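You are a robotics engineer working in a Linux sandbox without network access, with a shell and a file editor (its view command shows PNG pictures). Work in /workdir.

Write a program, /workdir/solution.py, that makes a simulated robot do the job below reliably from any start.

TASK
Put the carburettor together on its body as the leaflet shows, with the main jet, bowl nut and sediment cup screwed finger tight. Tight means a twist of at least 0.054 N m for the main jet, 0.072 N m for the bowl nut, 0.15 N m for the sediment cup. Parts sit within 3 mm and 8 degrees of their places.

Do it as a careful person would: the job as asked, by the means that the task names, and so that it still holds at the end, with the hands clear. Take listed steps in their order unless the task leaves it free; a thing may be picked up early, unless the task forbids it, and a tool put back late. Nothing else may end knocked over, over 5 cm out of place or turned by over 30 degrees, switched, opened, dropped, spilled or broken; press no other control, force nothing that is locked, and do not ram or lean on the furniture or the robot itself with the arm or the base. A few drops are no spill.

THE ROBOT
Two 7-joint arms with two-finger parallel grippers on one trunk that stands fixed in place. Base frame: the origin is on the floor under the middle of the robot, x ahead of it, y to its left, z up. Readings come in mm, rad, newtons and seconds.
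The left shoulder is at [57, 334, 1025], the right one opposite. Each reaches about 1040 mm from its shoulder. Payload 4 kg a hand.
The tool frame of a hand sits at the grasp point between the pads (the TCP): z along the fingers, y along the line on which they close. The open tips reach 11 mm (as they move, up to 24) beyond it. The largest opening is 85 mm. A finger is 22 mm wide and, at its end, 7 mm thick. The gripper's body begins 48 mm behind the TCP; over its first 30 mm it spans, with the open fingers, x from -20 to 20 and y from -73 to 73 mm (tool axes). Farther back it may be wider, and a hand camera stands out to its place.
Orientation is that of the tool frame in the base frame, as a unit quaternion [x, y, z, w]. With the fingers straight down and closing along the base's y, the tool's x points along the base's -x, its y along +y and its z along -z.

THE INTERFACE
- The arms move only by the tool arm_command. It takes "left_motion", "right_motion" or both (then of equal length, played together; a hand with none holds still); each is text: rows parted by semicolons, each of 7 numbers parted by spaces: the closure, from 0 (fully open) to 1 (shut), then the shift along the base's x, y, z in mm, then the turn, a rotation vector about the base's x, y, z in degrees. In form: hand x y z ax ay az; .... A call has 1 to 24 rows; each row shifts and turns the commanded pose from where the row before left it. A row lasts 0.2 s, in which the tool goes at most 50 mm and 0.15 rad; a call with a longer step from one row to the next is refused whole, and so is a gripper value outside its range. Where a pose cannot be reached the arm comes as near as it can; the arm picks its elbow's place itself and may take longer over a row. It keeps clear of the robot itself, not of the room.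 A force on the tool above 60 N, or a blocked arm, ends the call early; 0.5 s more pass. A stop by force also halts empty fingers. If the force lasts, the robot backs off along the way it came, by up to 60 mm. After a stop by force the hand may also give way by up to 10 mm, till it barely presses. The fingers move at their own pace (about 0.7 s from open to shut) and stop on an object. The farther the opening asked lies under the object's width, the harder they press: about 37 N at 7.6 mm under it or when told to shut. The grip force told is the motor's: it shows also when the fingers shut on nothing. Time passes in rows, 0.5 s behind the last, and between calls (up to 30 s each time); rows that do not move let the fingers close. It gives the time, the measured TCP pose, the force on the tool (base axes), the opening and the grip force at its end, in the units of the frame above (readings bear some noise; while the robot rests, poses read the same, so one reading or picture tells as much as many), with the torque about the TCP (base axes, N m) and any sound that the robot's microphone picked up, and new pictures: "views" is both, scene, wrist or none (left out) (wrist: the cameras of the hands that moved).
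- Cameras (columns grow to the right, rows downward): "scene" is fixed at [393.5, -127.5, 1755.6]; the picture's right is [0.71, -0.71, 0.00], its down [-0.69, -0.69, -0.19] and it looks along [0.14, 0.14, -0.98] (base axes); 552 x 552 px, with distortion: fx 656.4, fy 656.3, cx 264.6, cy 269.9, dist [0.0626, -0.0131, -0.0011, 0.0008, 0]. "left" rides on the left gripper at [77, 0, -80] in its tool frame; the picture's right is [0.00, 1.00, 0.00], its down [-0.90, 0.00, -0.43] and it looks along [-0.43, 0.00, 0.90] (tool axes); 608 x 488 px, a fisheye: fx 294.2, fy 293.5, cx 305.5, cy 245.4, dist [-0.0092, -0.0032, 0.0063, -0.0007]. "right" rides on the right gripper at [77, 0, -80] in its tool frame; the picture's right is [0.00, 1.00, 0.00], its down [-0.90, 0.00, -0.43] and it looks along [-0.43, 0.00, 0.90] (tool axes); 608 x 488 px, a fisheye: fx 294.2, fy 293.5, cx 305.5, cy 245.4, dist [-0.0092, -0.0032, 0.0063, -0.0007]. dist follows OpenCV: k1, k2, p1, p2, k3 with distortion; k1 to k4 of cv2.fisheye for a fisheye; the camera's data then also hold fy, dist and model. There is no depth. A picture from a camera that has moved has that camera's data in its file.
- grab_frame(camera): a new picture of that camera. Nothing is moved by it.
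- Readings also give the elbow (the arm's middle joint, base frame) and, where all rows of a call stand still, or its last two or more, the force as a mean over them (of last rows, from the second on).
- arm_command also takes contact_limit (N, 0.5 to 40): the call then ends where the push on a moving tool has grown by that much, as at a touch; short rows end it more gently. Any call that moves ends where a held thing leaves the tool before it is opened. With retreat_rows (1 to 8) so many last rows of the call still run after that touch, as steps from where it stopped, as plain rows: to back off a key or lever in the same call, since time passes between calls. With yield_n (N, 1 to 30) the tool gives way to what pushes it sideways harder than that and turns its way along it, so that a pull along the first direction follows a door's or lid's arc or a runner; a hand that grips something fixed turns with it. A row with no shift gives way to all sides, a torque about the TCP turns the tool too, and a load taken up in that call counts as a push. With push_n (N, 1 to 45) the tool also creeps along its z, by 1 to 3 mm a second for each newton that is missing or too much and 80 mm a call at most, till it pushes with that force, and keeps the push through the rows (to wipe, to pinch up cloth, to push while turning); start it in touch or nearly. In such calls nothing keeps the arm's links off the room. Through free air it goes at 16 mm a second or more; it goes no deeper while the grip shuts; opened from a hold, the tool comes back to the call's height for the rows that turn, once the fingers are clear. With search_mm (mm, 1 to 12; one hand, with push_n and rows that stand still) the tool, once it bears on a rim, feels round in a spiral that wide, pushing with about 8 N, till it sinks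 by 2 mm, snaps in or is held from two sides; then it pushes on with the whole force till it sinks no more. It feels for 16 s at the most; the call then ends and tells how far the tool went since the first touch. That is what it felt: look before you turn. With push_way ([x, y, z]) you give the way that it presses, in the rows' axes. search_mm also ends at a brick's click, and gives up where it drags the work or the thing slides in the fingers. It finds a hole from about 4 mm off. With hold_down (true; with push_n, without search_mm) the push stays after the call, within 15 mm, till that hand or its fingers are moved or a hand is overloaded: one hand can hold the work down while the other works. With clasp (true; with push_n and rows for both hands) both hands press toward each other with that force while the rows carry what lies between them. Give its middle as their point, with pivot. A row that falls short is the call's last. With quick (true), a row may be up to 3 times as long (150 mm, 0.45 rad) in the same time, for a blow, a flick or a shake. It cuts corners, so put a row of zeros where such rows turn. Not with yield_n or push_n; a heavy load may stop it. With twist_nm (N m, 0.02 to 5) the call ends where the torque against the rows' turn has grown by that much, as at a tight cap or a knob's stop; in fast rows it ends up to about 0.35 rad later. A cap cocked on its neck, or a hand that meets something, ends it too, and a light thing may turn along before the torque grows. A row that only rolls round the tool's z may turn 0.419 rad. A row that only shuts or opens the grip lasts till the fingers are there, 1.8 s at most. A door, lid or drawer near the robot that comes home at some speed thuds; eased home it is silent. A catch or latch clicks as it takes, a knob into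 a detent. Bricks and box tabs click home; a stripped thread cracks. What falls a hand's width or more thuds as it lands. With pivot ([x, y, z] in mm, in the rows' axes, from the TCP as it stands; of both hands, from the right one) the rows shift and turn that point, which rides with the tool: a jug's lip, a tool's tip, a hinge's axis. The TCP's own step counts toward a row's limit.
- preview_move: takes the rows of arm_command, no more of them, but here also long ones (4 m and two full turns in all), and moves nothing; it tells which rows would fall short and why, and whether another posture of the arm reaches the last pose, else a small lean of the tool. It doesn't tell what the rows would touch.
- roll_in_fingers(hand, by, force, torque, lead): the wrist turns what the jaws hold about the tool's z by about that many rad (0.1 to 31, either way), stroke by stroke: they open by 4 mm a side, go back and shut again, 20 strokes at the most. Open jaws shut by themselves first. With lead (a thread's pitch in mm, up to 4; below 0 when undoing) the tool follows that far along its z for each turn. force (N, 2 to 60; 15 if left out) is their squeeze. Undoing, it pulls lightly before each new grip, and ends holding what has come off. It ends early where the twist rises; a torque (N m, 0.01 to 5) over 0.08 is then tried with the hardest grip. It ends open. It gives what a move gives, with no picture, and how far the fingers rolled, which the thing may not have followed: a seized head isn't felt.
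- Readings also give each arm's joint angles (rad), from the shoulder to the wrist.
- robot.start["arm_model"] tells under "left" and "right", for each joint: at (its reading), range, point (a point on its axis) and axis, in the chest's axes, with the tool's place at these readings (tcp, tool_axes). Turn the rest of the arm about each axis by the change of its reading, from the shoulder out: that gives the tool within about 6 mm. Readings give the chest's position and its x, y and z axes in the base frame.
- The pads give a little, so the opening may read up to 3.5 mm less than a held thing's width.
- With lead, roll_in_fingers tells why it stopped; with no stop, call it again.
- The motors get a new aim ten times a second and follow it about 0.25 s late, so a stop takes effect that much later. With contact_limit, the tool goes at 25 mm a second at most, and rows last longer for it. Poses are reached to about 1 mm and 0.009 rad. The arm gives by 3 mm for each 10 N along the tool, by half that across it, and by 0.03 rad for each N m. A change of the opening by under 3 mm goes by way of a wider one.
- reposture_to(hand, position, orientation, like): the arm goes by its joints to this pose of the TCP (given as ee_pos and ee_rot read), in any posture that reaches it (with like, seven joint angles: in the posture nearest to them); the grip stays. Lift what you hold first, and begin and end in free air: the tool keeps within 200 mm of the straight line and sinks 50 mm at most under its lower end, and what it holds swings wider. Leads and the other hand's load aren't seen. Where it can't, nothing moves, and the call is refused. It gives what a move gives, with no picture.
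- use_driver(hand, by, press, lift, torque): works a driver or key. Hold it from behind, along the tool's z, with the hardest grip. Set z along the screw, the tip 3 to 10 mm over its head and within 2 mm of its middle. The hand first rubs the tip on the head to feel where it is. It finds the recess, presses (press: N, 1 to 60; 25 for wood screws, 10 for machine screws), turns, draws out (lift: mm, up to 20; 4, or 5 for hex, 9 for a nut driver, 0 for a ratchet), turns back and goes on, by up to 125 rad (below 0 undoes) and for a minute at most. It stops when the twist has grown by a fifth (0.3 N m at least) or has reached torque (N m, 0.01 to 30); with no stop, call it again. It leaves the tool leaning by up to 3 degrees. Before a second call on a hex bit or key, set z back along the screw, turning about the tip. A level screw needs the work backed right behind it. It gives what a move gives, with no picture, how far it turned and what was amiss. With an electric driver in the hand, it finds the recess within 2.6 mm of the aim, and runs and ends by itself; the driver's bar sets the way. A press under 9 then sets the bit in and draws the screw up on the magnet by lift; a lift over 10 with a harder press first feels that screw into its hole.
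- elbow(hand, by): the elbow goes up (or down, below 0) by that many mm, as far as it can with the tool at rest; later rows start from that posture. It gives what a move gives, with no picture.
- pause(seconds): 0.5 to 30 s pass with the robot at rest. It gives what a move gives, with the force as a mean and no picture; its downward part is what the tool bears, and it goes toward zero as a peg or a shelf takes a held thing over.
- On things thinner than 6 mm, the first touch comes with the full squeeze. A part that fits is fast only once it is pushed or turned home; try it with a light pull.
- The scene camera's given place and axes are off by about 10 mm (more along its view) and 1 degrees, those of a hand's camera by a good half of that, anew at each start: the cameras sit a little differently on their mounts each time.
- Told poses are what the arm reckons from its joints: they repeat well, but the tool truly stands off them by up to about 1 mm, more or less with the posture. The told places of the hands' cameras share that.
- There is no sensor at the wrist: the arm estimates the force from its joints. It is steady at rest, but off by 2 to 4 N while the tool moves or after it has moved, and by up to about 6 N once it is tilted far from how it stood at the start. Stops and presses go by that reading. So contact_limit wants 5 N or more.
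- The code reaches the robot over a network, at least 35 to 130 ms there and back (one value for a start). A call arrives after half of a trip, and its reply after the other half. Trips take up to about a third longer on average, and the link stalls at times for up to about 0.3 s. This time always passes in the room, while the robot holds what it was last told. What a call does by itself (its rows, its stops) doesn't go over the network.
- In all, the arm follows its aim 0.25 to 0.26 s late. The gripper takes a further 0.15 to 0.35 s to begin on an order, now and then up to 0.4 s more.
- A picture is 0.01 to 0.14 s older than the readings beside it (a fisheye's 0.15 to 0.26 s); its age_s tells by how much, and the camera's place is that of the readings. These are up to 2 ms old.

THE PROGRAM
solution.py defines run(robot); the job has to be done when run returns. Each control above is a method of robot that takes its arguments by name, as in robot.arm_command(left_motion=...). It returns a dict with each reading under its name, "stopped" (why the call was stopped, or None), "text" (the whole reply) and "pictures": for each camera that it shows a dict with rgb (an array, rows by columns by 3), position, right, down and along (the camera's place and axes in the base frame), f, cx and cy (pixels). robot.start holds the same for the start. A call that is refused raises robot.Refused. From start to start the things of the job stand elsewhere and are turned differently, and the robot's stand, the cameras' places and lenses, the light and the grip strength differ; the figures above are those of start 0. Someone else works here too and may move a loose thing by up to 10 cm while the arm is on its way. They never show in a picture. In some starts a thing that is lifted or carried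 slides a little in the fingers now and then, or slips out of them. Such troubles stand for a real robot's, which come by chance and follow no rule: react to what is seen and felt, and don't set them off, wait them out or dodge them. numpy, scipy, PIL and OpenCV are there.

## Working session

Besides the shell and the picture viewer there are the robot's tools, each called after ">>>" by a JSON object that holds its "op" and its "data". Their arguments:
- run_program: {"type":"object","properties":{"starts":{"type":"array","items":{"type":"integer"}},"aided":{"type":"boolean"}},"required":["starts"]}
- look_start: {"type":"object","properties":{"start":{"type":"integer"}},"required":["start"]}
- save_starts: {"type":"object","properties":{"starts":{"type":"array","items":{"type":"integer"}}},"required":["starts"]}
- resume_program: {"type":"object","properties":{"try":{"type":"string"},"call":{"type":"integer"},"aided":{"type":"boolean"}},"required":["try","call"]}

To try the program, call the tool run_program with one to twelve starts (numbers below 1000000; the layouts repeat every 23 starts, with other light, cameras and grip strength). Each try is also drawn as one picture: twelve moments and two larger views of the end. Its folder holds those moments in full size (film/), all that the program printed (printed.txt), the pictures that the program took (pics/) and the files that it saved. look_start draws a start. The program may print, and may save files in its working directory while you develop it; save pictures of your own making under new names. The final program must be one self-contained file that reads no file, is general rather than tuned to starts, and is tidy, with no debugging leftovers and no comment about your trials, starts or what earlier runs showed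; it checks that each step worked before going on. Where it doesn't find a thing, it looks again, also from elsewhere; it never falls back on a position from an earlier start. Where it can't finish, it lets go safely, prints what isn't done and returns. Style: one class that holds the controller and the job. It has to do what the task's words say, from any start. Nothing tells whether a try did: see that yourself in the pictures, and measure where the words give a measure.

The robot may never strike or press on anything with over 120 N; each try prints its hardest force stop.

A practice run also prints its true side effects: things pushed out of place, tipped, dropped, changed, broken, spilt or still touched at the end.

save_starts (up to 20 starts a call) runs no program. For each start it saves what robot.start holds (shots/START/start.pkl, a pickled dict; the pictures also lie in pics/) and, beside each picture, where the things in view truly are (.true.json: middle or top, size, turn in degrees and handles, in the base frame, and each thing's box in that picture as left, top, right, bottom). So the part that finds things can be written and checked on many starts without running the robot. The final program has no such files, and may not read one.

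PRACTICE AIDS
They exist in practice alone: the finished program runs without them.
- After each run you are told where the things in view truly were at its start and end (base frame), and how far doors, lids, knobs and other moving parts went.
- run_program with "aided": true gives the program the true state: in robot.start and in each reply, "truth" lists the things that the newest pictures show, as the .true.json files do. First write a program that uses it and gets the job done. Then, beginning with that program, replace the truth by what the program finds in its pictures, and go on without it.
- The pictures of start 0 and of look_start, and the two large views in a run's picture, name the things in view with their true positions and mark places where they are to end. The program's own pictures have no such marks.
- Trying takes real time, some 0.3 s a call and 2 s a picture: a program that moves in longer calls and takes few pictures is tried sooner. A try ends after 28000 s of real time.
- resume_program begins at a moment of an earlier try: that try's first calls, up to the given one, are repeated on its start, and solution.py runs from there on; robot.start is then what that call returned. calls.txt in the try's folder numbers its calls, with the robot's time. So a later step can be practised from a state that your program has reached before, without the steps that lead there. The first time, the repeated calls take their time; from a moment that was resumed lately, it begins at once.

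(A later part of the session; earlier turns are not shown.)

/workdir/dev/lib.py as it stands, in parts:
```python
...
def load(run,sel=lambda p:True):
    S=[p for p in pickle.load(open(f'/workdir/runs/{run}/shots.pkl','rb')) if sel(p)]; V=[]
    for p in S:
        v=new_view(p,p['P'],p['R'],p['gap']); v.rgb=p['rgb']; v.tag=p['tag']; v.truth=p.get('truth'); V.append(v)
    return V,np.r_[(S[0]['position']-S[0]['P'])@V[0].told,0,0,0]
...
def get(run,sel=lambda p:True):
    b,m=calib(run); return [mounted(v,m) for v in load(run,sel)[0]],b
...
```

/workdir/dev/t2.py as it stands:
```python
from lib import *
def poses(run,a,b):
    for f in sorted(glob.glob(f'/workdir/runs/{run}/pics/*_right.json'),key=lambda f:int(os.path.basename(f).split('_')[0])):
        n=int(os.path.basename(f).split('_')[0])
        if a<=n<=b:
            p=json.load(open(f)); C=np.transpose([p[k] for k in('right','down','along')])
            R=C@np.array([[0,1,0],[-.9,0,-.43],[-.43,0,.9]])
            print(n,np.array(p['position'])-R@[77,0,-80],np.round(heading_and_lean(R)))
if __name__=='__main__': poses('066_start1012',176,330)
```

```bash
cd /workdir/dev && cat lib.py && python -c "
from t2 import *
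poses('066_start1018',0,700)" | head -150; cat ../runs/066_start1018/pics/077_right.json
```

```text
import pickle,json,sys,time,glob,os
from sheet import sheet,draw
import base
exec(compile(''.join(open(f).read() for f in sorted(glob.glob('/workdir/src/[a-g]_*.py'))),'/tmp/all.py','exec'))
open('/tmp/all.py','w').write(''.join(open(f).read() for f in sorted(glob.glob('/workdir/src/[a-g]_*.py'))))
np.set_printoptions(precision=2,suppress=True,linewidth=170)
YAW45=(0,1,2,3,5,10,12,13,14,17,22)
def rough(k):
    B=json.load(open('/workdir/dev/bodies.json')); B['0']=[692,26]; B['8']=[406,-571]; B['19']=[505.5,-172.2]
    Rb=turn((-45 if k in YAW45 else -90)*Z); return placed(BODY,np.r_[B[str(k)][:2],740]-Rb@[17.5,1.3,0],Rb)
def load(run,sel=lambda p:True):
    S=[p for p in pickle.load(open(f'/workdir/runs/{run}/shots.pkl','rb')) if sel(p)]; V=[]
    for p in S:
        v=new_view(p,p['P'],p['R'],p['gap']); v.rgb=p['rgb']; v.tag=p['tag']; v.truth=p.get('truth'); V.append(v)
    return V,np.r_[(S[0]['position']-S[0]['P'])@V[0].told,0,0,0]
def overlay(v,things,centre,half,n=400,others=(),count=400):
    c=project(v,np.array(centre,float)); r=half*294/np.linalg.norm(v.eye-centre); k=n/(2*r)
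    im=cv2.warpAffine(v.rgb,np.float32([[k,0,(r-c[0])*k],[0,k,(r-c[1])*k]]),(n,n),flags=cv2.INTER_CUBIC)
    for t in things:
        e=shown(t,v,others,count)[0]
        if len(e): draw(im,(project(v,in_world(t,e[:,:3]))-c+r)*k,(255,0,255))
    return im
def calib(run):
    f=f'/workdir/runs/{run}/cal.pkl'; k=int(run.split('start')[1])%23
    if not os.path.exists(f):
        V,m=load(run,lambda p:p['tag'] in('body','survey')); b,m=calibrate(rough(k),V[:6],m); b,m=calibrate(b,V,m)
        pickle.dump((b.origin,b.axes,m),open(f,'wb'))
    o,a,m=pickle.load(open(f,'rb')); return placed(BODY,o,a),m
def get(run,sel=lambda p:True):
    b,m=calib(run); return [mounted(v,m) for v in load(run,sel)[0]],b
def tru(v,name=None):
    for t in v.truth or []:
        if t['name']==(name or v.tag): return t
RUNS=[os.path.basename(r) for r in sorted(glob.glob('/workdir/runs/02[789]_*'))]
def truthing(t):
    n=t['name']; c=np.array(t['centre'],float); R=turn(t['yaw']*Z)
    if n=='float': R=turn((t['yaw']-90)*Z)
    if n=='hinge pin': R=R@turn(90*Z)
    if n=='carburettor leaflet': return placed(LEAFLET,np.r_[c[:2],740]-R@[0,96,0],R)
    if 'board' in n or 'rest' in n: c[2]=740
    return placed(SHAPES[n],c,R)
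def alltruth(V):
    T={}
    for v in V:
        for t in v.truth or []: T.setdefault(t['name'],t)
    return T
def starttruth(k):
    T={}
    for c in ['scene','left','right']:
        for t in json.load(open(f'/workdir/shots/{k%23}/pics/000_{c}.true.json'))['things']: T[t['name']]=t
    return T
RUNS=[r for r in RUNS if r<'029']
SH={**SHAPES,'body':BODY,'leaflet':LEAFLET}
def meta(run,sel=lambda p:True,mount=None):
    M=pickle.load(open(f'/workdir/runs/{run}/meta.pkl','rb')); V=[]
    F=sorted(glob.glob(f'/workdir/runs/{run}/pics/*_right.png'),key=lambda f:int(os.path.basename(f).split('_')[0]))[-len(M):]
    for p,f in zip(M,F):
        if not sel(p): continue
        p['rgb']=cv2.imread(f)[:,:,::-1].copy()
        v=mounted(new_view(p,p['P'],p['R'],p['gap']),M[-1]['mount'] if mount is None else mount); v.rgb=p['rgb']; v.p=p; v.n=p['n']
        v.things={k:placed(SH[k],*t) for k,t in p.get('things',{}).items()}; V.append(v)
    return V
def whole(v,things,count=600):
    im=v.rgb.copy()
    for t in things:
        e=shown(t,v,things,count)[0]
        for u in project(v,in_world(t,e[:,:3])).round().astype(int): im[u[1],u[0]]=(255,0,255)
    return im
0 [ 457.79 -294.97 1032.09] [-180.   -0.]
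8 [ 493.91 -292.56 1056.35] [ 5. 20.]
12 [ 411.88 -155.71 1055.85] [26. 25.]
16 [ 392.19 -173.39  874.28] [25. 10.]
20 [ 413.89 -105.82  865.22] [-50.  30.]
23 [ 381.58 -167.26  874.77] [-125.  -10.]
27 [ 442.11 -211.16  874.6 ] [ 25. -10.]
32 [ 458.25 -200.74  864.44] [100.  30.]
36 [ 391.03 -185.83  876.02] [175. -10.]
51 [ 487.69 -478.28  883.46] [-19.  10.]
54 [ 341.83 -490.52  886.1 ] [-30.  -0.]
58 [ 342.38 -361.87  886.53] [-6.  1.]
61 [ 304.23 -171.88  885.94] [33.  0.]
65 [329.92  -2.78 884.2 ] [51. 10.]
68 [333.3  125.34 883.47] [59. 10.]
72 [498.41 124.1  883.55] [46. 10.]
77 [ 460.54 -152.99  841.63] [69.  0.]
81 [ 448.28 -150.87  814.91] [-6. 10.]
85 [ 435.94 -162.56  884.22] [24. 10.]
89 [ 304.13 -172.74  886.15] [33.  0.]
93 [328.11  -3.03 884.33] [51. 10.]
97 [239.92 -67.4  883.11] [56. 10.]
101 [ 343.64 -362.63  886.94] [-6.  0.]
105 [537.68  77.13 865.51] [-26.  30.]
109 [ 279.1  -291.02  883.68] [10. -9.]
113 [ 333.65 -483.17  837.56] [-73. -10.]
116 [ 340.83 -469.94  838.27] [ 17. -10.]
119 [ 531.42 -397.37  866.02] [ 9. 30.]
123 [ 392.13 -493.35  808.36] [ 18. -10.]
126 [ 384.97 -506.98  808.4 ] [-72. -10.]
129 [ 377.4  -509.67  808.16] [-73. -10.]
132 [ 383.46 -497.29  807.96] [ 16. -10.]
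136 [497.18 125.14 883.32] [46. 10.]
140 [ 412.44 -516.92  809.08] [ 16. -10.]
143 [ 405.81 -530.95  808.17] [-74. -10.]
146 [ 390.72 -526.77  808.93] [-76.   0.]
149 [ 400.17 -525.25  809.58] [ 14. -10.]
153 [331.07 124.67 883.35] [59. 10.]
157 [ 398.87 -498.55  809.53] [19.  0.]
160 [ 399.65 -496.46  809.57] [-71.  -0.]
163 [ 381.89 -507.58  809.06] [-74.  -0.]
166 [ 391.8  -506.15  807.63] [ 16. -10.]
169 [ 489.83 -476.17  884.42] [-19.  10.]
173 [ 393.71 -491.86  809.51] [-71.   0.]
176 [ 393.08 -493.74  809.67] [19.  0.]
179 [ 344.44 -491.66  885.39] [-29.   0.]
183 [ 389.91 -505.47  815.74] [ 16. -10.]
186 [ 382.93 -518.08  816.47] [-74. -10.]
189 [410.97 242.52 883.66] [58. 10.]
193 [ 409.05 -525.42  808.04] [-73. -10.]
196 [ 416.63 -512.18  809.11] [ 17. -10.]
199 [ 403.55 -589.01  884.02] [-37.  10.]
203 [ 407.15 -521.5   816.68] [-74.  -0.]
206 [ 406.57 -522.56  816.27] [16.  0.]
212 [ 407.71 -555.68  766.95] [113.  60.]
219 [ 406.27 -524.85  808.37] [ 15. -10.]
222 [ 395.7  -526.19  809.37] [-75.  -0.]
227 [ 400.08 -526.27  790.43] [-30.   0.]
234 [ 404.03 -537.32  815.14] [-75. -10.]
238 [ 411.67 -523.5   815.11] [ 15. -10.]
243 [ 400.36 -551.06  771.76] [110.  50.]
249 [ 401.92 -522.77  807.95] [ 15. -10.]
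253 [ 394.68 -535.68  808.36] [-76. -10.]
258 [ 400.23 -517.93  790.48] [-20.  -0.]
265 [ 400.43 -518.37  816.48] [16.  0.]
268 [ 401.18 -517.23  816.74] [-74.   0.]
271 [ 377.71 -505.19  883.97] [-29.  10.]
275 [ 460.   -149.75  841.12] [-36.   0.]
278 [ 460.18 -150.63  840.78] [69. -0.]
281 [ 378.16 -489.92  809.45] [19.  0.]
285 [ 382.54 -499.15  808.39] [-71. -10.]
288 [ 344.18 -490.66  885.9 ] [-30.   0.]
292 [ 408.06 -503.57  815.94] [-70. -10.]
295 [ 404.35 -493.71  816.56] [20. -0.]
298 [ 384.36 -503.07  815.03] [ 16. -10.]
301 [ 377.22 -517.22  815.68] [-74. -10.]
304 [ 403.89 -589.2   883.85] [-37.  10.]
307 [ 396.82 -529.59  807.92] [-75. -10.]
311 [ 391.97 -519.92  808.93] [16.  0.]
316 [ 400.53 -531.86  787.68] [-69. -20.]
323 [ 398.08 -527.03  808.28] [-74. -10.]
326 [ 394.3  -517.17  808.69] [16.  0.]
332 [ 402.41 -507.72  790.32] [-40.   0.]
339 [ 407.02 -518.32  815.46] [-72. -10.]
342 [ 413.84 -504.68  816.03] [ 17. -10.]
345 [ 379.63 -495.64  883.17] [-27.  10.]
348 [ 459.78 -151.72  841.64] [69.  0.]
352 [ 459.45 -148.88  841.4 ] [-35.   0.]
355 [ 387.15 -484.83  807.82] [-69. -10.]
358 [ 381.82 -475.93  808.71] [21.  0.]
361 [ 343.55 -491.77  885.98] [-29.   0.]
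364 [ 416.15 -488.95  808.7 ] [ 20. -10.]
367 [ 409.95 -502.14  808.77] [-70. -10.]
374 [ 420.18 -472.85  770.7 ] [-118.   50.]
380 [ 411.49 -506.18  809.12] [-71. -10.]
383 [ 417.59 -492.31  808.68] [ 20. -10.]
389 [ 409.59 -473.96  764.91] [-105.   65.]
396 [ 400.39 -504.51  809.59] [-73.   0.]
400 [ 399.09 -506.17  808.76] [18. -0.]
405 [ 405.42 -500.93  787.98] [ 12. -19.]
412 [ 389.49 -503.48  809.34] [17. -0.]
415 [ 388.94 -502.08  809.27] [-72.   0.]
418 [ 366.6  -490.23  883.61] [-28.  10.]
422 [ 459.06 -149.51  841.54] [-36.   0.]
425 [ 460.44 -151.07  841.5 ] [69. -0.]
428 [ 381.61 -486.97  808.04] [ 18. -10.]
431 [ 375.03 -500.56  808.31] [-72. -10.]
434 [ 344.02 -491.47  885.94] [-30.   0.]
437 [ 400.46 -506.81  807.92] [ 16. -10.]
440 [ 393.87 -521.27  807.97] [-73. -10.]
446 [ 400.28 -496.44  789.87] [ 58. -20.]
{"position": [487.6, -81.3, 921.6], "right": [0.9338, -0.358, 0.005], "down": [-0.3254, -0.8426, 0.4291], "along": [-0.1494, -0.4023, -0.9033], "f": 294.2, "cx": 305.5, "cy": 245.4, "fy": 293.5, "dist": [-0.0092, -0.0032, 0.0063, -0.0007], "model": "fisheye", "age_s": 0.196}
```

```bash
cd /workdir && cat src/c_vision.py
```

```text
def new_view(picture, tcp, axes, gap):
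    """A hand picture with its edge and colour maps, both relative to the table's grey."""
    rgb = cv2.GaussianBlur(picture['rgb'].astype(np.float32), (0, 0), .7) + 4
    pixels = rgb[20:330:4, 90:520:4].reshape(-1, 3)
    pixels = pixels[(pixels[:, 1] > 50) & (pixels[:, 1] < 210)]
    tints = np.log(pixels[:, [0, 2]] / pixels[:, 1:2])
    tint = np.zeros(2)
    for spread in .25, .15, .1, .06:
        distance = np.linalg.norm(tints - tint, axis=1)
        plain = distance <= max(spread, np.percentile(distance, 5))
        tint = np.median(tints[plain], axis=0)
    rgb /= np.median(pixels[plain], axis=0)
    across, down = (cv2.Sobel(rgb, -1, *order) / 8 for order in ((1, 0), (0, 1)))
    red, green, blue = np.log(rgb).transpose(2, 0, 1)
    low, high = hand_boxes(gap)
    boxes = [np.r_[side * np.eye(3), -side * np.eye(3)] for side in (np.ones(3), np.array([1, -1, 1]))]
    hand = Record(hulls=[(planes, np.r_[b, -a] + .6) for planes in boxes for a, b in zip(low[:4], high[:4])],
                  radius=110)
    return Record(
        slopes=np.dstack([(a * b).mean(2) for a, b in ((across, across), (across, down), (down, down))]),
        colours=np.dstack([red - green, blue - green, green]),
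        told=Rotation.from_matrix(np.transpose([picture[k] for k in ('right', 'down', 'along')])).as_matrix(),
        focal=np.array([picture['f'], picture['fy']]), centre=np.array([picture['cx'], picture['cy']]),
        distortion=np.r_[picture['dist'][::-1], 1], hand=placed(hand, tcp, axes), covers=[])


def mounted(view, mount):
    """The view from a camera that sits at mount: its place from the TCP and its turn, in told axes."""
    return changed(view, eye=view.hand.origin + view.told @ mount[:3], facing=view.told @ turn(mount[3:]))


def from_hand(view, things):
    """The view in the axes of the hand that took it, with the things that then stood around."""
    hand, *covers = (grip_on(thing, view.hand.origin, view.hand.axes) for thing in (view.hand, *things))
    return changed(view, eye=in_thing(view.hand, view.eye), facing=view.hand.axes.T @ view.facing,
                   hand=hand, covers=covers)


def project(view, points):
    local = (points - view.eye) @ view.facing
    aside = np.hypot(local[..., :1], local[..., 1:2]) + 1e-9
    angle = np.minimum(np.arctan2(aside, local[..., 2:]), 1.3)
    return local[..., :2] / aside * angle * np.polyval(view.distortion, angle ** 2) * view.focal + view.centre


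def rays(view, pixels):
    plane = (pixels - view.centre) / view.focal
    bent = np.linalg.norm(plane, axis=1, keepdims=True) + 1e-9
    angle = bent / np.polyval(view.distortion, bent ** 2)
    return np.c_[plane / bent * np.sin(angle), np.cos(angle)] @ view.facing.T


def sample(image, pixels):
    """The image's values at an array of pixels with two leading axes."""
    return cv2.remap(image, pixels.astype(np.float32), None, cv2.INTER_LINEAR, borderMode=cv2.BORDER_REPLICATE)


def hidden(eye, points, things):
    """Which points lie behind or in one of the things, as seen from the eye."""
    behind = np.zeros(len(points), bool)
    for thing in things:
        start = in_thing(thing, points)
        way = in_thing(thing, eye) - start
        nearest = start + way * (-(start * way).sum(1) / (way * way).sum(1)).clip(0, 1)[:, None]
        near = ~behind & ((nearest * nearest).sum(1) < thing.shape.radius ** 2)
        start, way = start[near], way[near]
        for normals, reaches in thing.shape.hulls if len(way) else ():
            rate = way @ normals.T + 1e-9
            crossing = (reaches - .15 - start @ normals.T) / rate
            behind[near] |= np.where(rate < 0, crossing, 0).max(1).clip(0) < np.where(rate > 0, crossing, 1).min(1)
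    return behind


def in_sight(view, points, things):
    """Which points the picture shows, neither behind the hand nor behind one of the things."""
    pixels = project(view, points)
    inside = np.linalg.norm((pixels - view.centre) / view.focal, axis=1) < 1
    inside &= (abs(pixels - MIDDLE) < MIDDLE - 6).all(1)
    return inside & ~hidden(view.eye, points, [view.hand, *view.covers, *things])


def shown(thing, view, others, count):
    """Evenly spread samples of the edges and of the faces that the view shows of a thing."""
    eye = in_thing(thing, view.eye)
    edges, faces = thing.shape.edges, thing.shape.faces
    sight = unit(eye - edges[:, :3])
    one, other = (edges[:, 6:9] * sight).sum(1), (edges[:, 9:12] * sight).sum(1)
    sharp = (edges[:, 6:9] * edges[:, 9:12]).sum(1) < .9
    drawn = (one * other < 0) | sharp & (one + other > 0)
    lengths = drawn * edges[:, 12] * np.linalg.norm(np.cross(sight, edges[:, 3:6]), axis=1)
    areas = faces[:, 7] * (faces[:, 3:6] * unit(eye - faces[:, :3])).sum(1).clip(0) * (faces[:, 6] != ANY)
    materials = faces[:, 6].astype(int)
    areas /= np.sqrt(np.bincount(materials, areas) + .01 * areas.sum())[materials]
    kept = []
    for samples, weights in (edges, lengths), (faces, areas):
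        sums = np.cumsum(weights)
        samples = samples[np.searchsorted(sums, (np.arange(count) + .5) / count * sums[-1])]
        kept.append(samples[in_sight(view, in_world(thing, samples[:, :3]), [thing, *others])])
    return kept


def edge_normals(thing, view, edges):
    """Where edge samples lie in the picture, and the directions across them."""
    pixels = project(view, in_world(thing, edges[:, :3]))
    along = unit(project(view, in_world(thing, edges[:, :3] + .05 * edges[:, 3:6])) - pixels)
    return pixels, along[:, ::-1] * [1, -1]


def edge_slopes(view, pixels, normals):
    """The picture's slope across and along edges with these normals."""
    xx, xy, yy = np.moveaxis(sample(view.slopes, pixels), -1, 0)
    x, y = normals.T
    across = xx * x * x + 2 * xy * x * y + yy * y * y
    return np.sqrt(across.clip(0)), np.sqrt((xx + yy - across).clip(0))


def colour_match(colours, materials):
    """From 1 for the colour of each material down to -1 for another; the table's own grey tells nothing."""
    def like(known):
        return 1 / (1 + (((colours - known[..., :3]) / known[..., 3:]) ** 2).sum(-1) ** 2 / 40)
    not_wood = 1 - .7 * like(COLOURS[WOOD]) * (materials == BRASS)
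    return like(COLOURS[materials]) * not_wood * (2 - like(TABLE_COLOUR)) - 1


def cleared(view, things):
    """The view without the edges that these things account for."""
    known = np.zeros(view.slopes.shape[:2], np.uint8)
    for thing in things:
        pixels = project(view, in_world(thing, shown(thing, view, things, 900)[0][:, :3])).round().astype(int)
        known[pixels[:, 1], pixels[:, 0]] = 1
    known = cv2.dilate(known, cv2.getStructuringElement(cv2.MORPH_ELLIPSE, (7, 7)))
    return changed(view, slopes=view.slopes * (1 - known[..., None]))


def scores(thing, views, others=(), shifts=np.zeros((1, 3)), count=90):
    """How well the thing's edges and colours agree with the views, at each of the shifts."""
    total, weights = np.zeros((2, len(shifts))), 1e-9
    for view in views:
        edges, faces = shown(thing, view, others, count)
        if min(len(edges), len(faces)) < count / 8:
            continue
        pixels = project(view, in_world(thing, edges[:, :3]) + shifts[:, None])
        across, along = edge_slopes(view, pixels, edge_normals(thing, view, edges)[1])
        colours = sample(view.colours, project(view, in_world(thing, faces[:, :3]) + shifts[:, None]))
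        weight = len(edges) / np.linalg.norm(view.eye - thing.origin) ** 2
        total[0] += weight * (across / (across + FAINT) - along / (along + FAINT)).mean(1)
        total[1] += weight * COLOUR_WEIGHT * colour_match(colours, faces[:, 6].astype(int)).mean(1)
        weights += weight * (.85 + .15 * count / len(edges))
    return total / weights


def matches(thing, view, others, reach, count):
    """For the thing's edge samples, the edges in the picture within reach pixels."""
    edges = shown(thing, view, others, count)[0]
    if len(edges) < 5:
        return []
    pixels, normals = edge_normals(thing, view, edges)
    offsets = np.arange(-reach - .5, reach + .6, .5)
    across, along = edge_slopes(view, pixels + offsets[:, None, None] * normals, normals)
    before, here, after = across[:-3], across[1:-2], across[2:-1]
    merit = (across / (across + FAINT) - along / (along + FAINT))[1:-2] * (here > before) * (here >= after)
    best = (merit / (1 + (offsets[1:-2, None] / reach) ** 2)).argmax(0)
    column = np.arange(len(edges))
    left, top, right = (across[np.clip(best + k, 0, len(offsets) - 1), column] for k in (-1, 1, 3))
    offset = offsets[best + 1] + (.5 * (right - left) / (2 * top - left - right + 1e-9)).clip(-.5, .5)
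    return [Record(view=view, points=edges[:, :3], normals=normals,
                   pixels=pixels + offset[:, None] * normals, weights=merit[best, column].clip(0))]


def shifted(thing, change, frame=np.eye(3)):
    """The thing after a shift and a turn that are given in the frame's axes."""
    return placed(thing.shape, thing.origin + frame @ change[:3], turn(frame @ change[3:6]) @ thing.axes)


def end_over_end(thing):
    return shifted(thing, np.r_[0, 0, 0, 180 * X], thing.axes)


def solve(residuals, weights, slack, spread, change=None):
    """The change of some values, each within about its slack, that best cancels the residuals."""
    change = np.zeros(len(slack)) if change is None else change
    free = np.diag(slack)[np.flatnonzero(slack)]
    scaled = np.linalg.lstsq(free.T, change, rcond=None)[0]
    for _ in range(4):
        misses = residuals(scaled @ free)
        rates = np.array([residuals(scaled @ free + 1e-4 * row) - misses for row in free]) * 1e4
        trust = weights / (1 + (misses / spread) ** 2)
        scaled -= np.linalg.solve((rates * trust) @ rates.T + np.eye(len(free)), rates @ (trust * misses) + scaled)
    return scaled @ free


def misses(thing, found, mount=None):
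    """By how many pixels the thing's edges miss those that were found."""
    return np.concatenate([
        ((project(m.view if mount is None else mounted(m.view, mount), in_world(thing, m.points)) - m.pixels)
         * m.normals).sum(1) for m in found])


def refine(thing, views, others, slack, reaches=(4, 2.5, 1.5), count=250, frame=np.eye(3)):
    """The thing shifted and turned, within the six slacks, so that its edges fit the views."""
    change = np.zeros(6)
    for reach in reaches:
        found = [m for view in views for m in matches(shifted(thing, change, frame), view, others, reach, count)]
        if found:
            change = solve(lambda x: misses(shifted(thing, x, frame), found),
                           np.concatenate([m.weights for m in found]), slack, reach / 3, change)
    return shifted(thing, change, frame)


def merit(thing, views, others=(), shifts=np.zeros((1, 3)), count=200):
    return scores(thing, views, others, shifts, count).sum(0)


def scan(thing, views):
    """The thing at the best of small shifts along x and turns about z; unlike refine, it is not misled by a gleam."""
    shifts = grid(3, 0, 0, step=.1)
    options = []
    for way in range(-5, 6):
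        merits = merit(shifted(thing, np.r_[0, 0, 0, way * Z]), views, (), shifts)
        options.append((merits.max() - .002 * way ** 2, shifted(thing, np.r_[shifts[merits.argmax()], way * Z])))
    return best_of(options)[1]


def search(starts, views, others, span, keep=3):
    """The merit of the best fit to the views, and that fit, from starts shifted level by up to span."""
    scale = max(view.focal[0] / np.linalg.norm(view.eye - starts[0].origin) for view in views)
    step = np.clip(2.2 / scale, span / 10, span / 3)
    shifts = grid(span, span, 0, step=step)
    options = []
    for thing in starts:
        merits = merit(thing, views, others, shifts, 60)
        options.append((merits.max(), placed(thing.shape, thing.origin + shifts[merits.argmax()], thing.axes)))
    reaches = np.geomspace(max(4, 2 * step * scale), 1.5, 4)
    fits = []
    for _, thing in sorted(options, key=lambda option: -option[0])[:keep]:
        askew = round(tilt(thing)) % 90 > 0
        fit = refine(thing, views, others, [step, step, .1 + askew, 8 * askew, 8 * askew, 8], reaches, 150)
        fits.append((merit(fit, views, others)[0] - DOUBT * (int(tilt(thing) > 1) + askew), fit))
    return best_of(fits)


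def best_of(options):
    return max(options, key=lambda option: option[0])


def spots(shape, views, height, others, count):
    """The likeliest places, at this height, for a thing of this shape's colours and size."""
    areas = np.bincount(shape.faces[:, 6].astype(int), shape.faces[:, 7], ANY + 1)[:ANY]
    size = np.sqrt(areas.sum() / 6)
    width = max(.35 * size, .8 * np.linalg.norm(shape.points[:, :2], axis=1).min())
    found = []
    for view in views:
        blur = max(2.5, width * view.focal[0] / (view.eye[2] - height))
        evidence = np.max([colour_match(view.colours, m) for m in np.flatnonzero(areas > .1 * areas.sum())], 0)
        evidence = (evidence + .7).clip(0, 1.2)
        if size < 30:
            slopes = view.slopes * (evidence / (view.slopes[..., 0] + view.slopes[..., 2] + 2 * FAINT ** 2))[..., None]
            xx, xy, yy = cv2.GaussianBlur(slopes, (0, 0), blur, borderType=cv2.BORDER_CONSTANT).transpose(2, 0, 1)
            evidence = xx + yy - np.hypot(xx - yy, 2 * xy)
        else:
            evidence = cv2.GaussianBlur(evidence, (0, 0), blur, borderType=cv2.BORDER_CONSTANT)
        rows, columns = np.nonzero((evidence == cv2.dilate(evidence, np.ones((7, 7)))) & (evidence > .03))
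        sights = rays(view, np.c_[columns, rows])
        points = view.eye + sights * ((height - view.eye[2]) / np.minimum(sights[:, 2:], -.01))
        free = in_sight(view, points - 12 * sights, others) & (sights[:, 2] < -.45)
        free &= ~hidden(view.eye, points + 15 * sights, [other for other in others if other.shape is LEAFLET])
        found += zip(evidence[rows, columns][free], points[free])
    if not found:
        return []
    strengths, points = map(np.array, zip(*sorted(found, key=lambda spot: -spot[0])[:2000]))
    strengths /= np.sqrt(1 + sum(in_sight(view, points + 10 * Z, others) for view in views))
    near = cdist(points, points) < 6 + size / 3
    best = []
    while len(best) < count and strengths.any():
        group = near[(near @ strengths).argmax()] * strengths
        best.append(group @ points / group.sum())
        strengths = strengths * (np.linalg.norm(points - best[-1], axis=1) > 8 + size / 2) * (group == 0)
    return best


def calibrate(body, views, mount, rise=20):
    """The body's place, at most about rise higher or lower, and the camera's mount, from views of the body."""
    found = []
    for view in views:
        view = [mounted(view, mount)]
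        shifts = grid(16, 16, 0, step=1.)
        own = placed(BODY, body.origin + shifts[merit(body, view, (), shifts).argmax()], body.axes)
        own = refine(own, view, (), [5, 5, 10, 1, 1, 3], (5, 3, 2), 600)
        found += matches(own, view[0], (), 2, 600)
    slack = [20, 20, rise, 0, 0, 5, 6, 6, 6, 1, 1, 1]
    change = None
    for spread in 10, 3, 1, .5, .5:
        change = solve(lambda x: misses(shifted(body, x), found, mount + x[6:]),
                       np.concatenate([m.weights for m in found]), slack, spread, change)
        if spread <= 1:
            found = [m for view in views
                     for m in matches(shifted(body, change), mounted(view, mount + change[6:]), (), 2, 1200)]
    return shifted(body, change), mount + change[6:]
```

```bash
cd /workdir/dev && cat sheet.py; cat > t3.py <<'E'
from lib import *
ims=[cv2.imread(f'/workdir/runs/066_start1018/pics/{n:03d}_right.png') for n in (77,81,85,275,123,203)]
cv2.imwrite('/tmp/a.png',np.vstack([np.hstack(ims[:3]),np.hstack(ims[3:])]))
E
python t3.py; python - <<'E'
import json
for c in ['scene','left','right']:
    for t in json.load(open(f'/workdir/shots/6/pics/000_{c}.true.json'))['things']: print(c,t['name'],t['centre'],t['yaw'],t.get('size'))
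E
```

```text
import sys,pickle,cv2,numpy as np
def sheet(ims,cols,out,labels=None):
    ims=[np.ascontiguousarray(i) for i in ims]
    if labels:
        for i,l in zip(ims,labels): cv2.putText(i,str(l),(4,14),0,0.45,(255,0,255),1)
    h=max(i.shape[0] for i in ims); w=max(i.shape[1] for i in ims)
    ims=[np.pad(i,((0,h-i.shape[0]),(0,w-i.shape[1]),(0,0))) for i in ims]
    while len(ims)%cols: ims.append(ims[0]*0)
    cv2.imwrite(out,np.vstack([np.hstack(ims[i:i+cols]) for i in range(0,len(ims),cols)])[:,:,::-1])
def zoom(im,c,r,k):
    M=np.float32([[k,0,(r-c[0])*k],[0,k,(r-c[1])*k]]); return cv2.warpAffine(im,M,(int(2*r*k),int(2*r*k)),flags=cv2.INTER_CUBIC)
from base import *
def virtual(p,target,half,n=600,up=(0,0,1)):
    "pinhole crop looking at target, half = half width in mm at the target"
    t=np.array(p['position'],float); z=np.array(target)-t; D=np.linalg.norm(z); z/=D
    x=np.cross(z,up); 
    if np.linalg.norm(x)<0.05: x=np.cross(z,(1,0,0))
    x/=np.linalg.norm(x); y=np.cross(z,x)
    a=(np.arange(n)-n/2+.5)/n*2*half
    G=np.array(target)+a[None,:,None]*x+a[:,None,None]*y
    m=project(p,G).astype(np.float32)
    im=cv2.remap(p['rgb'],m[...,0],m[...,1],cv2.INTER_CUBIC)
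    def pr(X):
        d=np.asarray(X,float)-t; s=D/(d@z); return np.stack([(d@x*s/half+1)*n/2-.5,(d@y*s/half+1)*n/2-.5],-1)
    return im,pr
def draw(im,uv,col=(255,0,0)):
    for u in np.reshape(uv,(-1,2)):
        if np.isfinite(u).all() and abs(u).max()<5000: cv2.circle(im,(int(u[0]*16),int(u[1]*16)),12,col,-1,cv2.LINE_AA,4)
def ortho(p,c,z,half,n=600):
    a=(np.arange(n)-n/2+.5)/n*2*half
    G=np.stack(np.broadcast_arrays(c[0]-a[:,None],c[1]-a[None,:],z+0.),-1); m=project(p,G).astype(np.float32)
    return cv2.remap(p['rgb'],m[...,0],m[...,1],cv2.INTER_CUBIC)
scene emulsion tube [460.0, -152.0, 750.0] -150.0 [6.0, 6.0, 20.0]
scene float needle [323.0, -28.0, 750.0] 111.0 [6.0, 6.0, 20.0]
scene float [539.0, 125.0, 748.0] -71.0 [46.0, 46.0, 16.0]
scene hinge pin [272.0, -43.0, 755.0] -97.0 [26.0, 3.0, 3.0]
scene bowl seal [310.0, -364.0, 759.0] -76.0 [59.0, 59.0, 2.0]
scene float bowl [310.0, -504.0, 755.0] -171.0 [59.0, 59.0, 30.0]
scene fibre washer [401.0, 99.0, 761.0] -98.0 [16.0, 16.0, 2.0]
scene fuel strainer [239.0, 59.0, 751.0] 120.0 [12.0, 12.0, 22.0]
scene cup seal [390.0, 20.0, 761.0] -98.0 [27.0, 27.0, 2.0]
scene main jet [312.0, -243.0, 754.0] -101.0 [12.0, 14.0, 28.0]
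scene bowl nut [254.0, -136.0, 745.0] 159.0 [14.0, 16.0, 11.0]
scene sediment cup [308.0, -154.0, 756.0] -167.0 [26.0, 26.0, 33.0]
scene carburettor leaflet [585.0, -203.0, 873.0] -87.0 [420.0, 193.0, 265.0]
scene seal board [310.0, -364.0, 749.0] -76.0 [84.0, 84.0, 18.0]
scene jet board [372.0, 83.0, 750.0] -98.0 [170.0, 110.0, 20.0]
left emulsion tube [460.0, -152.0, 750.0] -150.0 [6.0, 6.0, 20.0]
left float needle [323.0, -28.0, 750.0] 111.0 [6.0, 6.0, 20.0]
left float [539.0, 125.0, 748.0] -71.0 [46.0, 46.0, 16.0]
left hinge pin [272.0, -43.0, 755.0] -97.0 [26.0, 3.0, 3.0]
left bowl seal [310.0, -364.0, 759.0] -76.0 [59.0, 59.0, 2.0]
left float bowl [310.0, -504.0, 755.0] -171.0 [59.0, 59.0, 30.0]
left fibre washer [401.0, 99.0, 761.0] -98.0 [16.0, 16.0, 2.0]
left fuel strainer [239.0, 59.0, 751.0] 120.0 [12.0, 12.0, 22.0]
left cup seal [390.0, 20.0, 761.0] -98.0 [27.0, 27.0, 2.0]
left main jet [312.0, -243.0, 754.0] -101.0 [12.0, 14.0, 28.0]
left bowl nut [254.0, -136.0, 745.0] 159.0 [14.0, 16.0, 11.0]
left sediment cup [308.0, -154.0, 756.0] -167.0 [26.0, 26.0, 33.0]
left carburettor leaflet [585.0, -203.0, 873.0] -87.0 [420.0, 193.0, 265.0]
left seal board [310.0, -364.0, 749.0] -76.0 [84.0, 84.0, 18.0]
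left jet board [372.0, 83.0, 750.0] -98.0 [170.0, 110.0, 20.0]
right emulsion tube [460.0, -152.0, 750.0] -150.0 [6.0, 6.0, 20.0]
right float needle [323.0, -28.0, 750.0] 111.0 [6.0, 6.0, 20.0]
right float [539.0, 125.0, 748.0] -71.0 [46.0, 46.0, 16.0]
right hinge pin [272.0, -43.0, 755.0] -97.0 [26.0, 3.0, 3.0]
right bowl seal [310.0, -364.0, 759.0] -76.0 [59.0, 59.0, 2.0]
right float bowl [310.0, -504.0, 755.0] -171.0 [59.0, 59.0, 30.0]
right fibre washer [401.0, 99.0, 761.0] -98.0 [16.0, 16.0, 2.0]
right fuel strainer [239.0, 59.0, 751.0] 120.0 [12.0, 12.0, 22.0]
right cup seal [390.0, 20.0, 761.0] -98.0 [27.0, 27.0, 2.0]
right main jet [312.0, -243.0, 754.0] -101.0 [12.0, 14.0, 28.0]
right bowl nut [254.0, -136.0, 745.0] 159.0 [14.0, 16.0, 11.0]
right sediment cup [308.0, -154.0, 756.0] -167.0 [26.0, 26.0, 33.0]
right carburettor leaflet [585.0, -203.0, 873.0] -87.0 [420.0, 193.0, 265.0]
right seal board [310.0, -364.0, 749.0] -76.0 [84.0, 84.0, 18.0]
right jet board [372.0, 83.0, 750.0] -98.0 [170.0, 110.0, 20.0]
```

View /tmp/a.png

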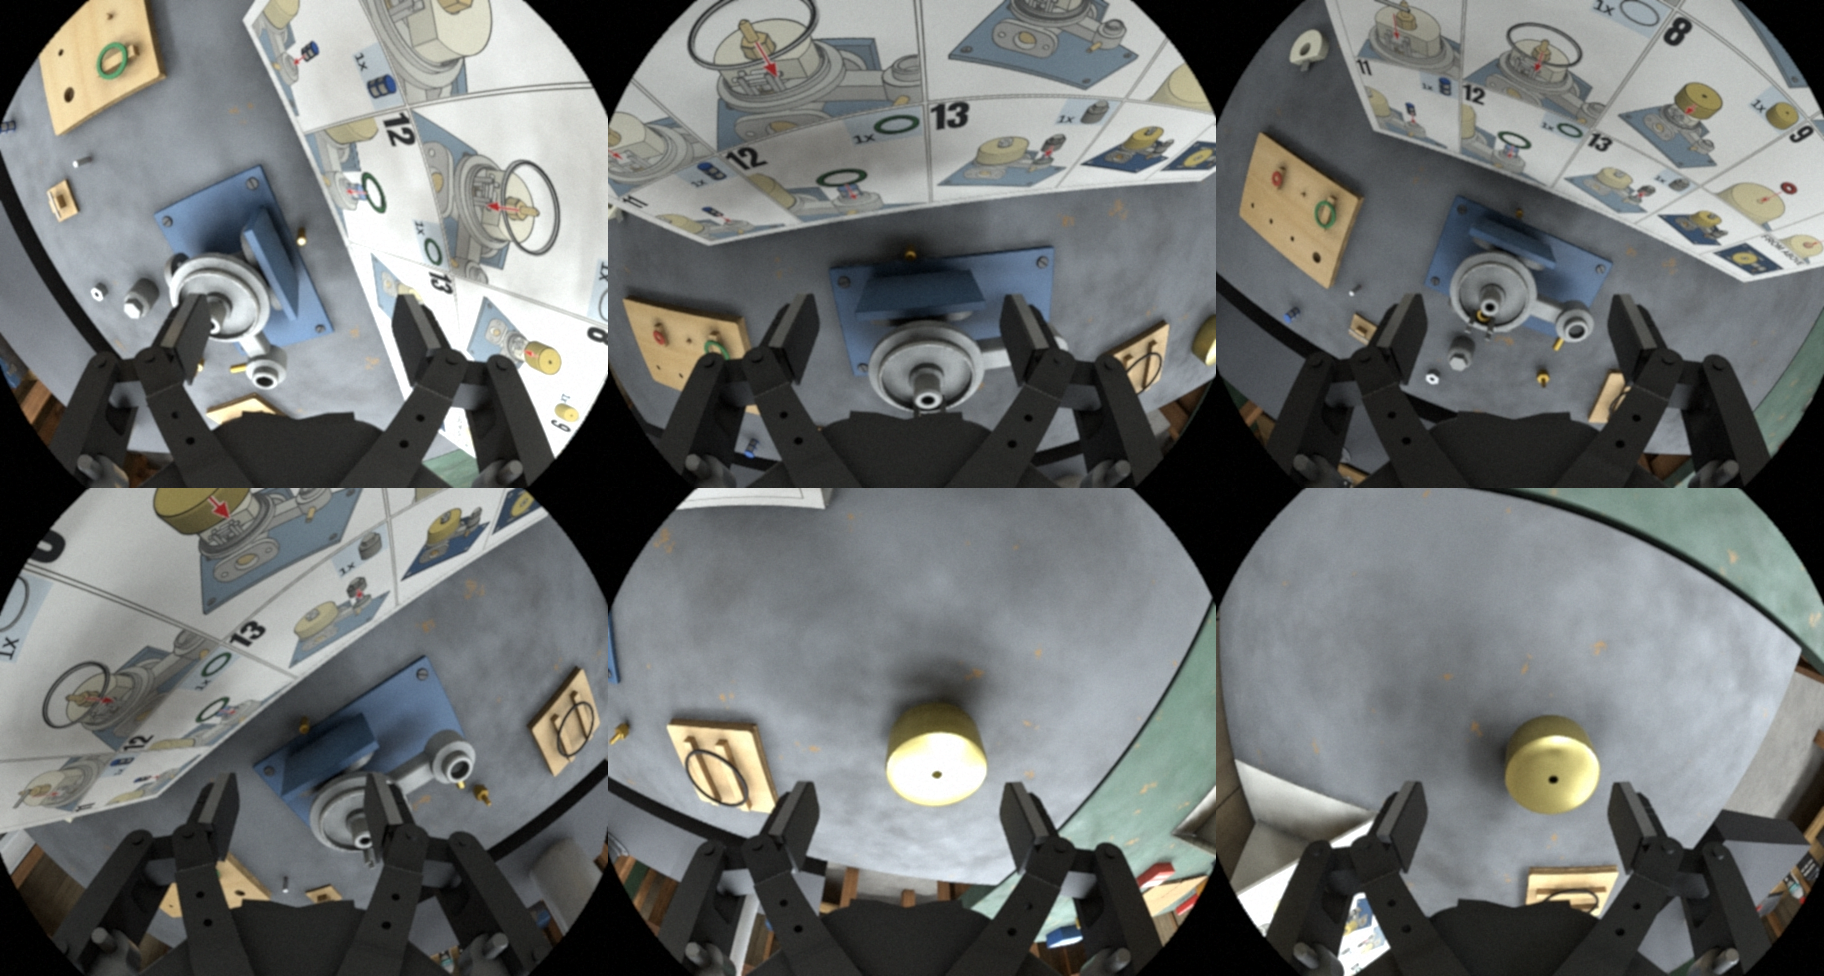

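```bash
cd /workdir && sed -n 70,90p runs/066_start1018/calls.txt | cut -c1-260; cat runs/066_start1018/pics/000_right.json; cat src/b_models.py | sed -n 95,155p
```

```text
70 170.8 s grab_frame
71 197.7 s arm_command
72 198.8 s pause
73 198.9 s grab_frame
74 217.7 s arm_command
75 218.8 s pause
76 218.9 s grab_frame
77 232.2 s arm_command
78 233.3 s pause
79 233.4 s grab_frame
80 247.3 s arm_command
81 248.5 s pause
82 248.6 s grab_frame
83 261.1 s arm_command
84 262.2 s pause
85 262.3 s grab_frame
86 275.8 s arm_command
87 276.9 s pause
88 277.0 s grab_frame
89 280.5 s arm_command
90 281.6 s pause
{"position": [380.9, -295.1, 1111.8], "right": [-0.0008, 1.0, 0.0008], "down": [0.9018, 0.0005, 0.4321], "along": [0.4321, 0.0011, -0.9018], "f": 294.2, "cx": 305.5, "cy": 245.4, "fy": 293.5, "dist": [-0.0092, -0.0032, 0.0063, -0.0007], "model": "fisheye", "age_s": 0.209}    'hinge pin': part((0, -20, 79), .15, .15, 26, tips=-4, entry=84.5, rest=79, give=3.6, ahead=5, ways=(0, 180),
                      keyed=True),
    'bowl seal': part((0, 0, 61), .33, .44, 4.5, tips=-3.2, entry=86, floor=83, squeeze=3, play=4, aside=26.95,
                      leeway=20, sag=3),
    'float bowl': part((0, 0, 77), .24, .32, 58.5, tips=-5, entry=98, rest=77, squeeze=50, leeway=10),
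    'fibre washer': part((0, 0, 93), .3, .38, 16, tips=-2.5, entry=104, rest=95.5, give=5.5, squeeze=10, leeway=60,
                         sag=1.5, turns=(0, 45, -45, 90, -90), reversible=True),
    'bowl nut': part((0, 0, 100), .23, None, 14, tips=-3, entry=108.5, rest=104.5, give=2, ways=FLATS, reversible=True,
                     pitch=.8, twist=.072),
    'fuel strainer': part((*BOSS, 71), .22, .26, 12, tips=2, entry=79, rest=71, leeway=8, reversible=True),
    'cup seal': part((*BOSS, 61), .35, .35, 27, tips=-3, entry=69, floor=60.7, squeeze=23, play=4, leeway=20, sag=1.5,
                     reversible=True),
    'sediment cup': part((*BOSS, 78.8), .2, None, 25.8, tips=-6.5, entry=98.5, rest=82.5, give=1.3,
                         pitch=1.25, twist=.15)}


def fingertip(gap):
    """How far the fingertips reach beyond the TCP at this opening."""
    return np.sqrt(57.15 ** 2 - (gap / 2 - 5.4) ** 2) - 32.95


def hand_boxes(gap):
    """The low and high corners of boxes that enclose the +y half of the hand, in tool axes."""
    inner, tip = gap / 2, fingertip(gap)
    boxes = np.array([[-11, inner, tip - 38, 11, inner + 7.5, tip],
                      [-9, inner, tip - 45, 9, inner + 14, tip - 9],
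                      [-15, inner, -60, 15, inner + 33, tip - 41],
                      [-20, 0, -80, 20, 73, -42],
                      [-42, 0, -140, 42, 50, -78],
                      [0, 0, -125, 105, 30, -65],
                      [-50, 0, -360, 50, 50, -140]])
    return boxes[:, :3], boxes[:, 3:]


# How much more room each of these boxes is given than the fingers' ends.
MARGINS = np.array([0, 0, 2, 4, 4, 4, 4])


def reach_of_hand(way, gap):
    """How far the hand reaches beyond the TCP in a direction, given in tool axes."""
    low, high = hand_boxes(gap)
    low[:, 1] = -high[:, 1]
    return (np.maximum(low * way, high * way).sum(1) + MARGINS).max()


# For each material: log(red / green), log(blue / green) and log(green), then the spread of each.
COLOURS = np.array([[.15, -.55, -.2, .09, .2, .6],
                    [.02, -.03, -.1, .06, .08, .8],
                    [.01, -.03, -.1, .03, .04, .6],
                    [.02, -.12, .5, .04, .06, .35],
                    [.0, -.03, -1.1, .13, .18, .4],
                    [.62, -.2, -.35, .2, .13, .4],
                    [-.35, -.38, -.1, .18, .12, .4],
                    [-.27, .38, -.35, .15, .16, .65],
                    [-.1, .14, -.05, .13, .17, .55],
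                    [-.21, .21, -.35, .07, .06, .45],
                    [.17, -.31, .25, .045, .07, .4],
                    [.01, -.03, .55, .05, .06, .25]], np.float32)
TABLE_COLOUR = np.array([0, 0, -.22, .04, .05, .17], np.float32)
FAINT, COLOUR_WEIGHT, DOUBT = .025, .2, .02
MIDDLE = np.array([304, 244])
```

>>> {"op": "save_starts", "data": {"starts": [1018,1012,1032]}}

```text
shots/1018: start.pkl, pics/000_scene.true.json, pics/000_right.true.json, pics/000_left.true.json
shots/1012: start.pkl, pics/000_scene.true.json, pics/000_right.true.json, pics/000_left.true.json
shots/1032: start.pkl, pics/000_scene.true.json, pics/000_right.true.json, pics/000_left.true.json
```

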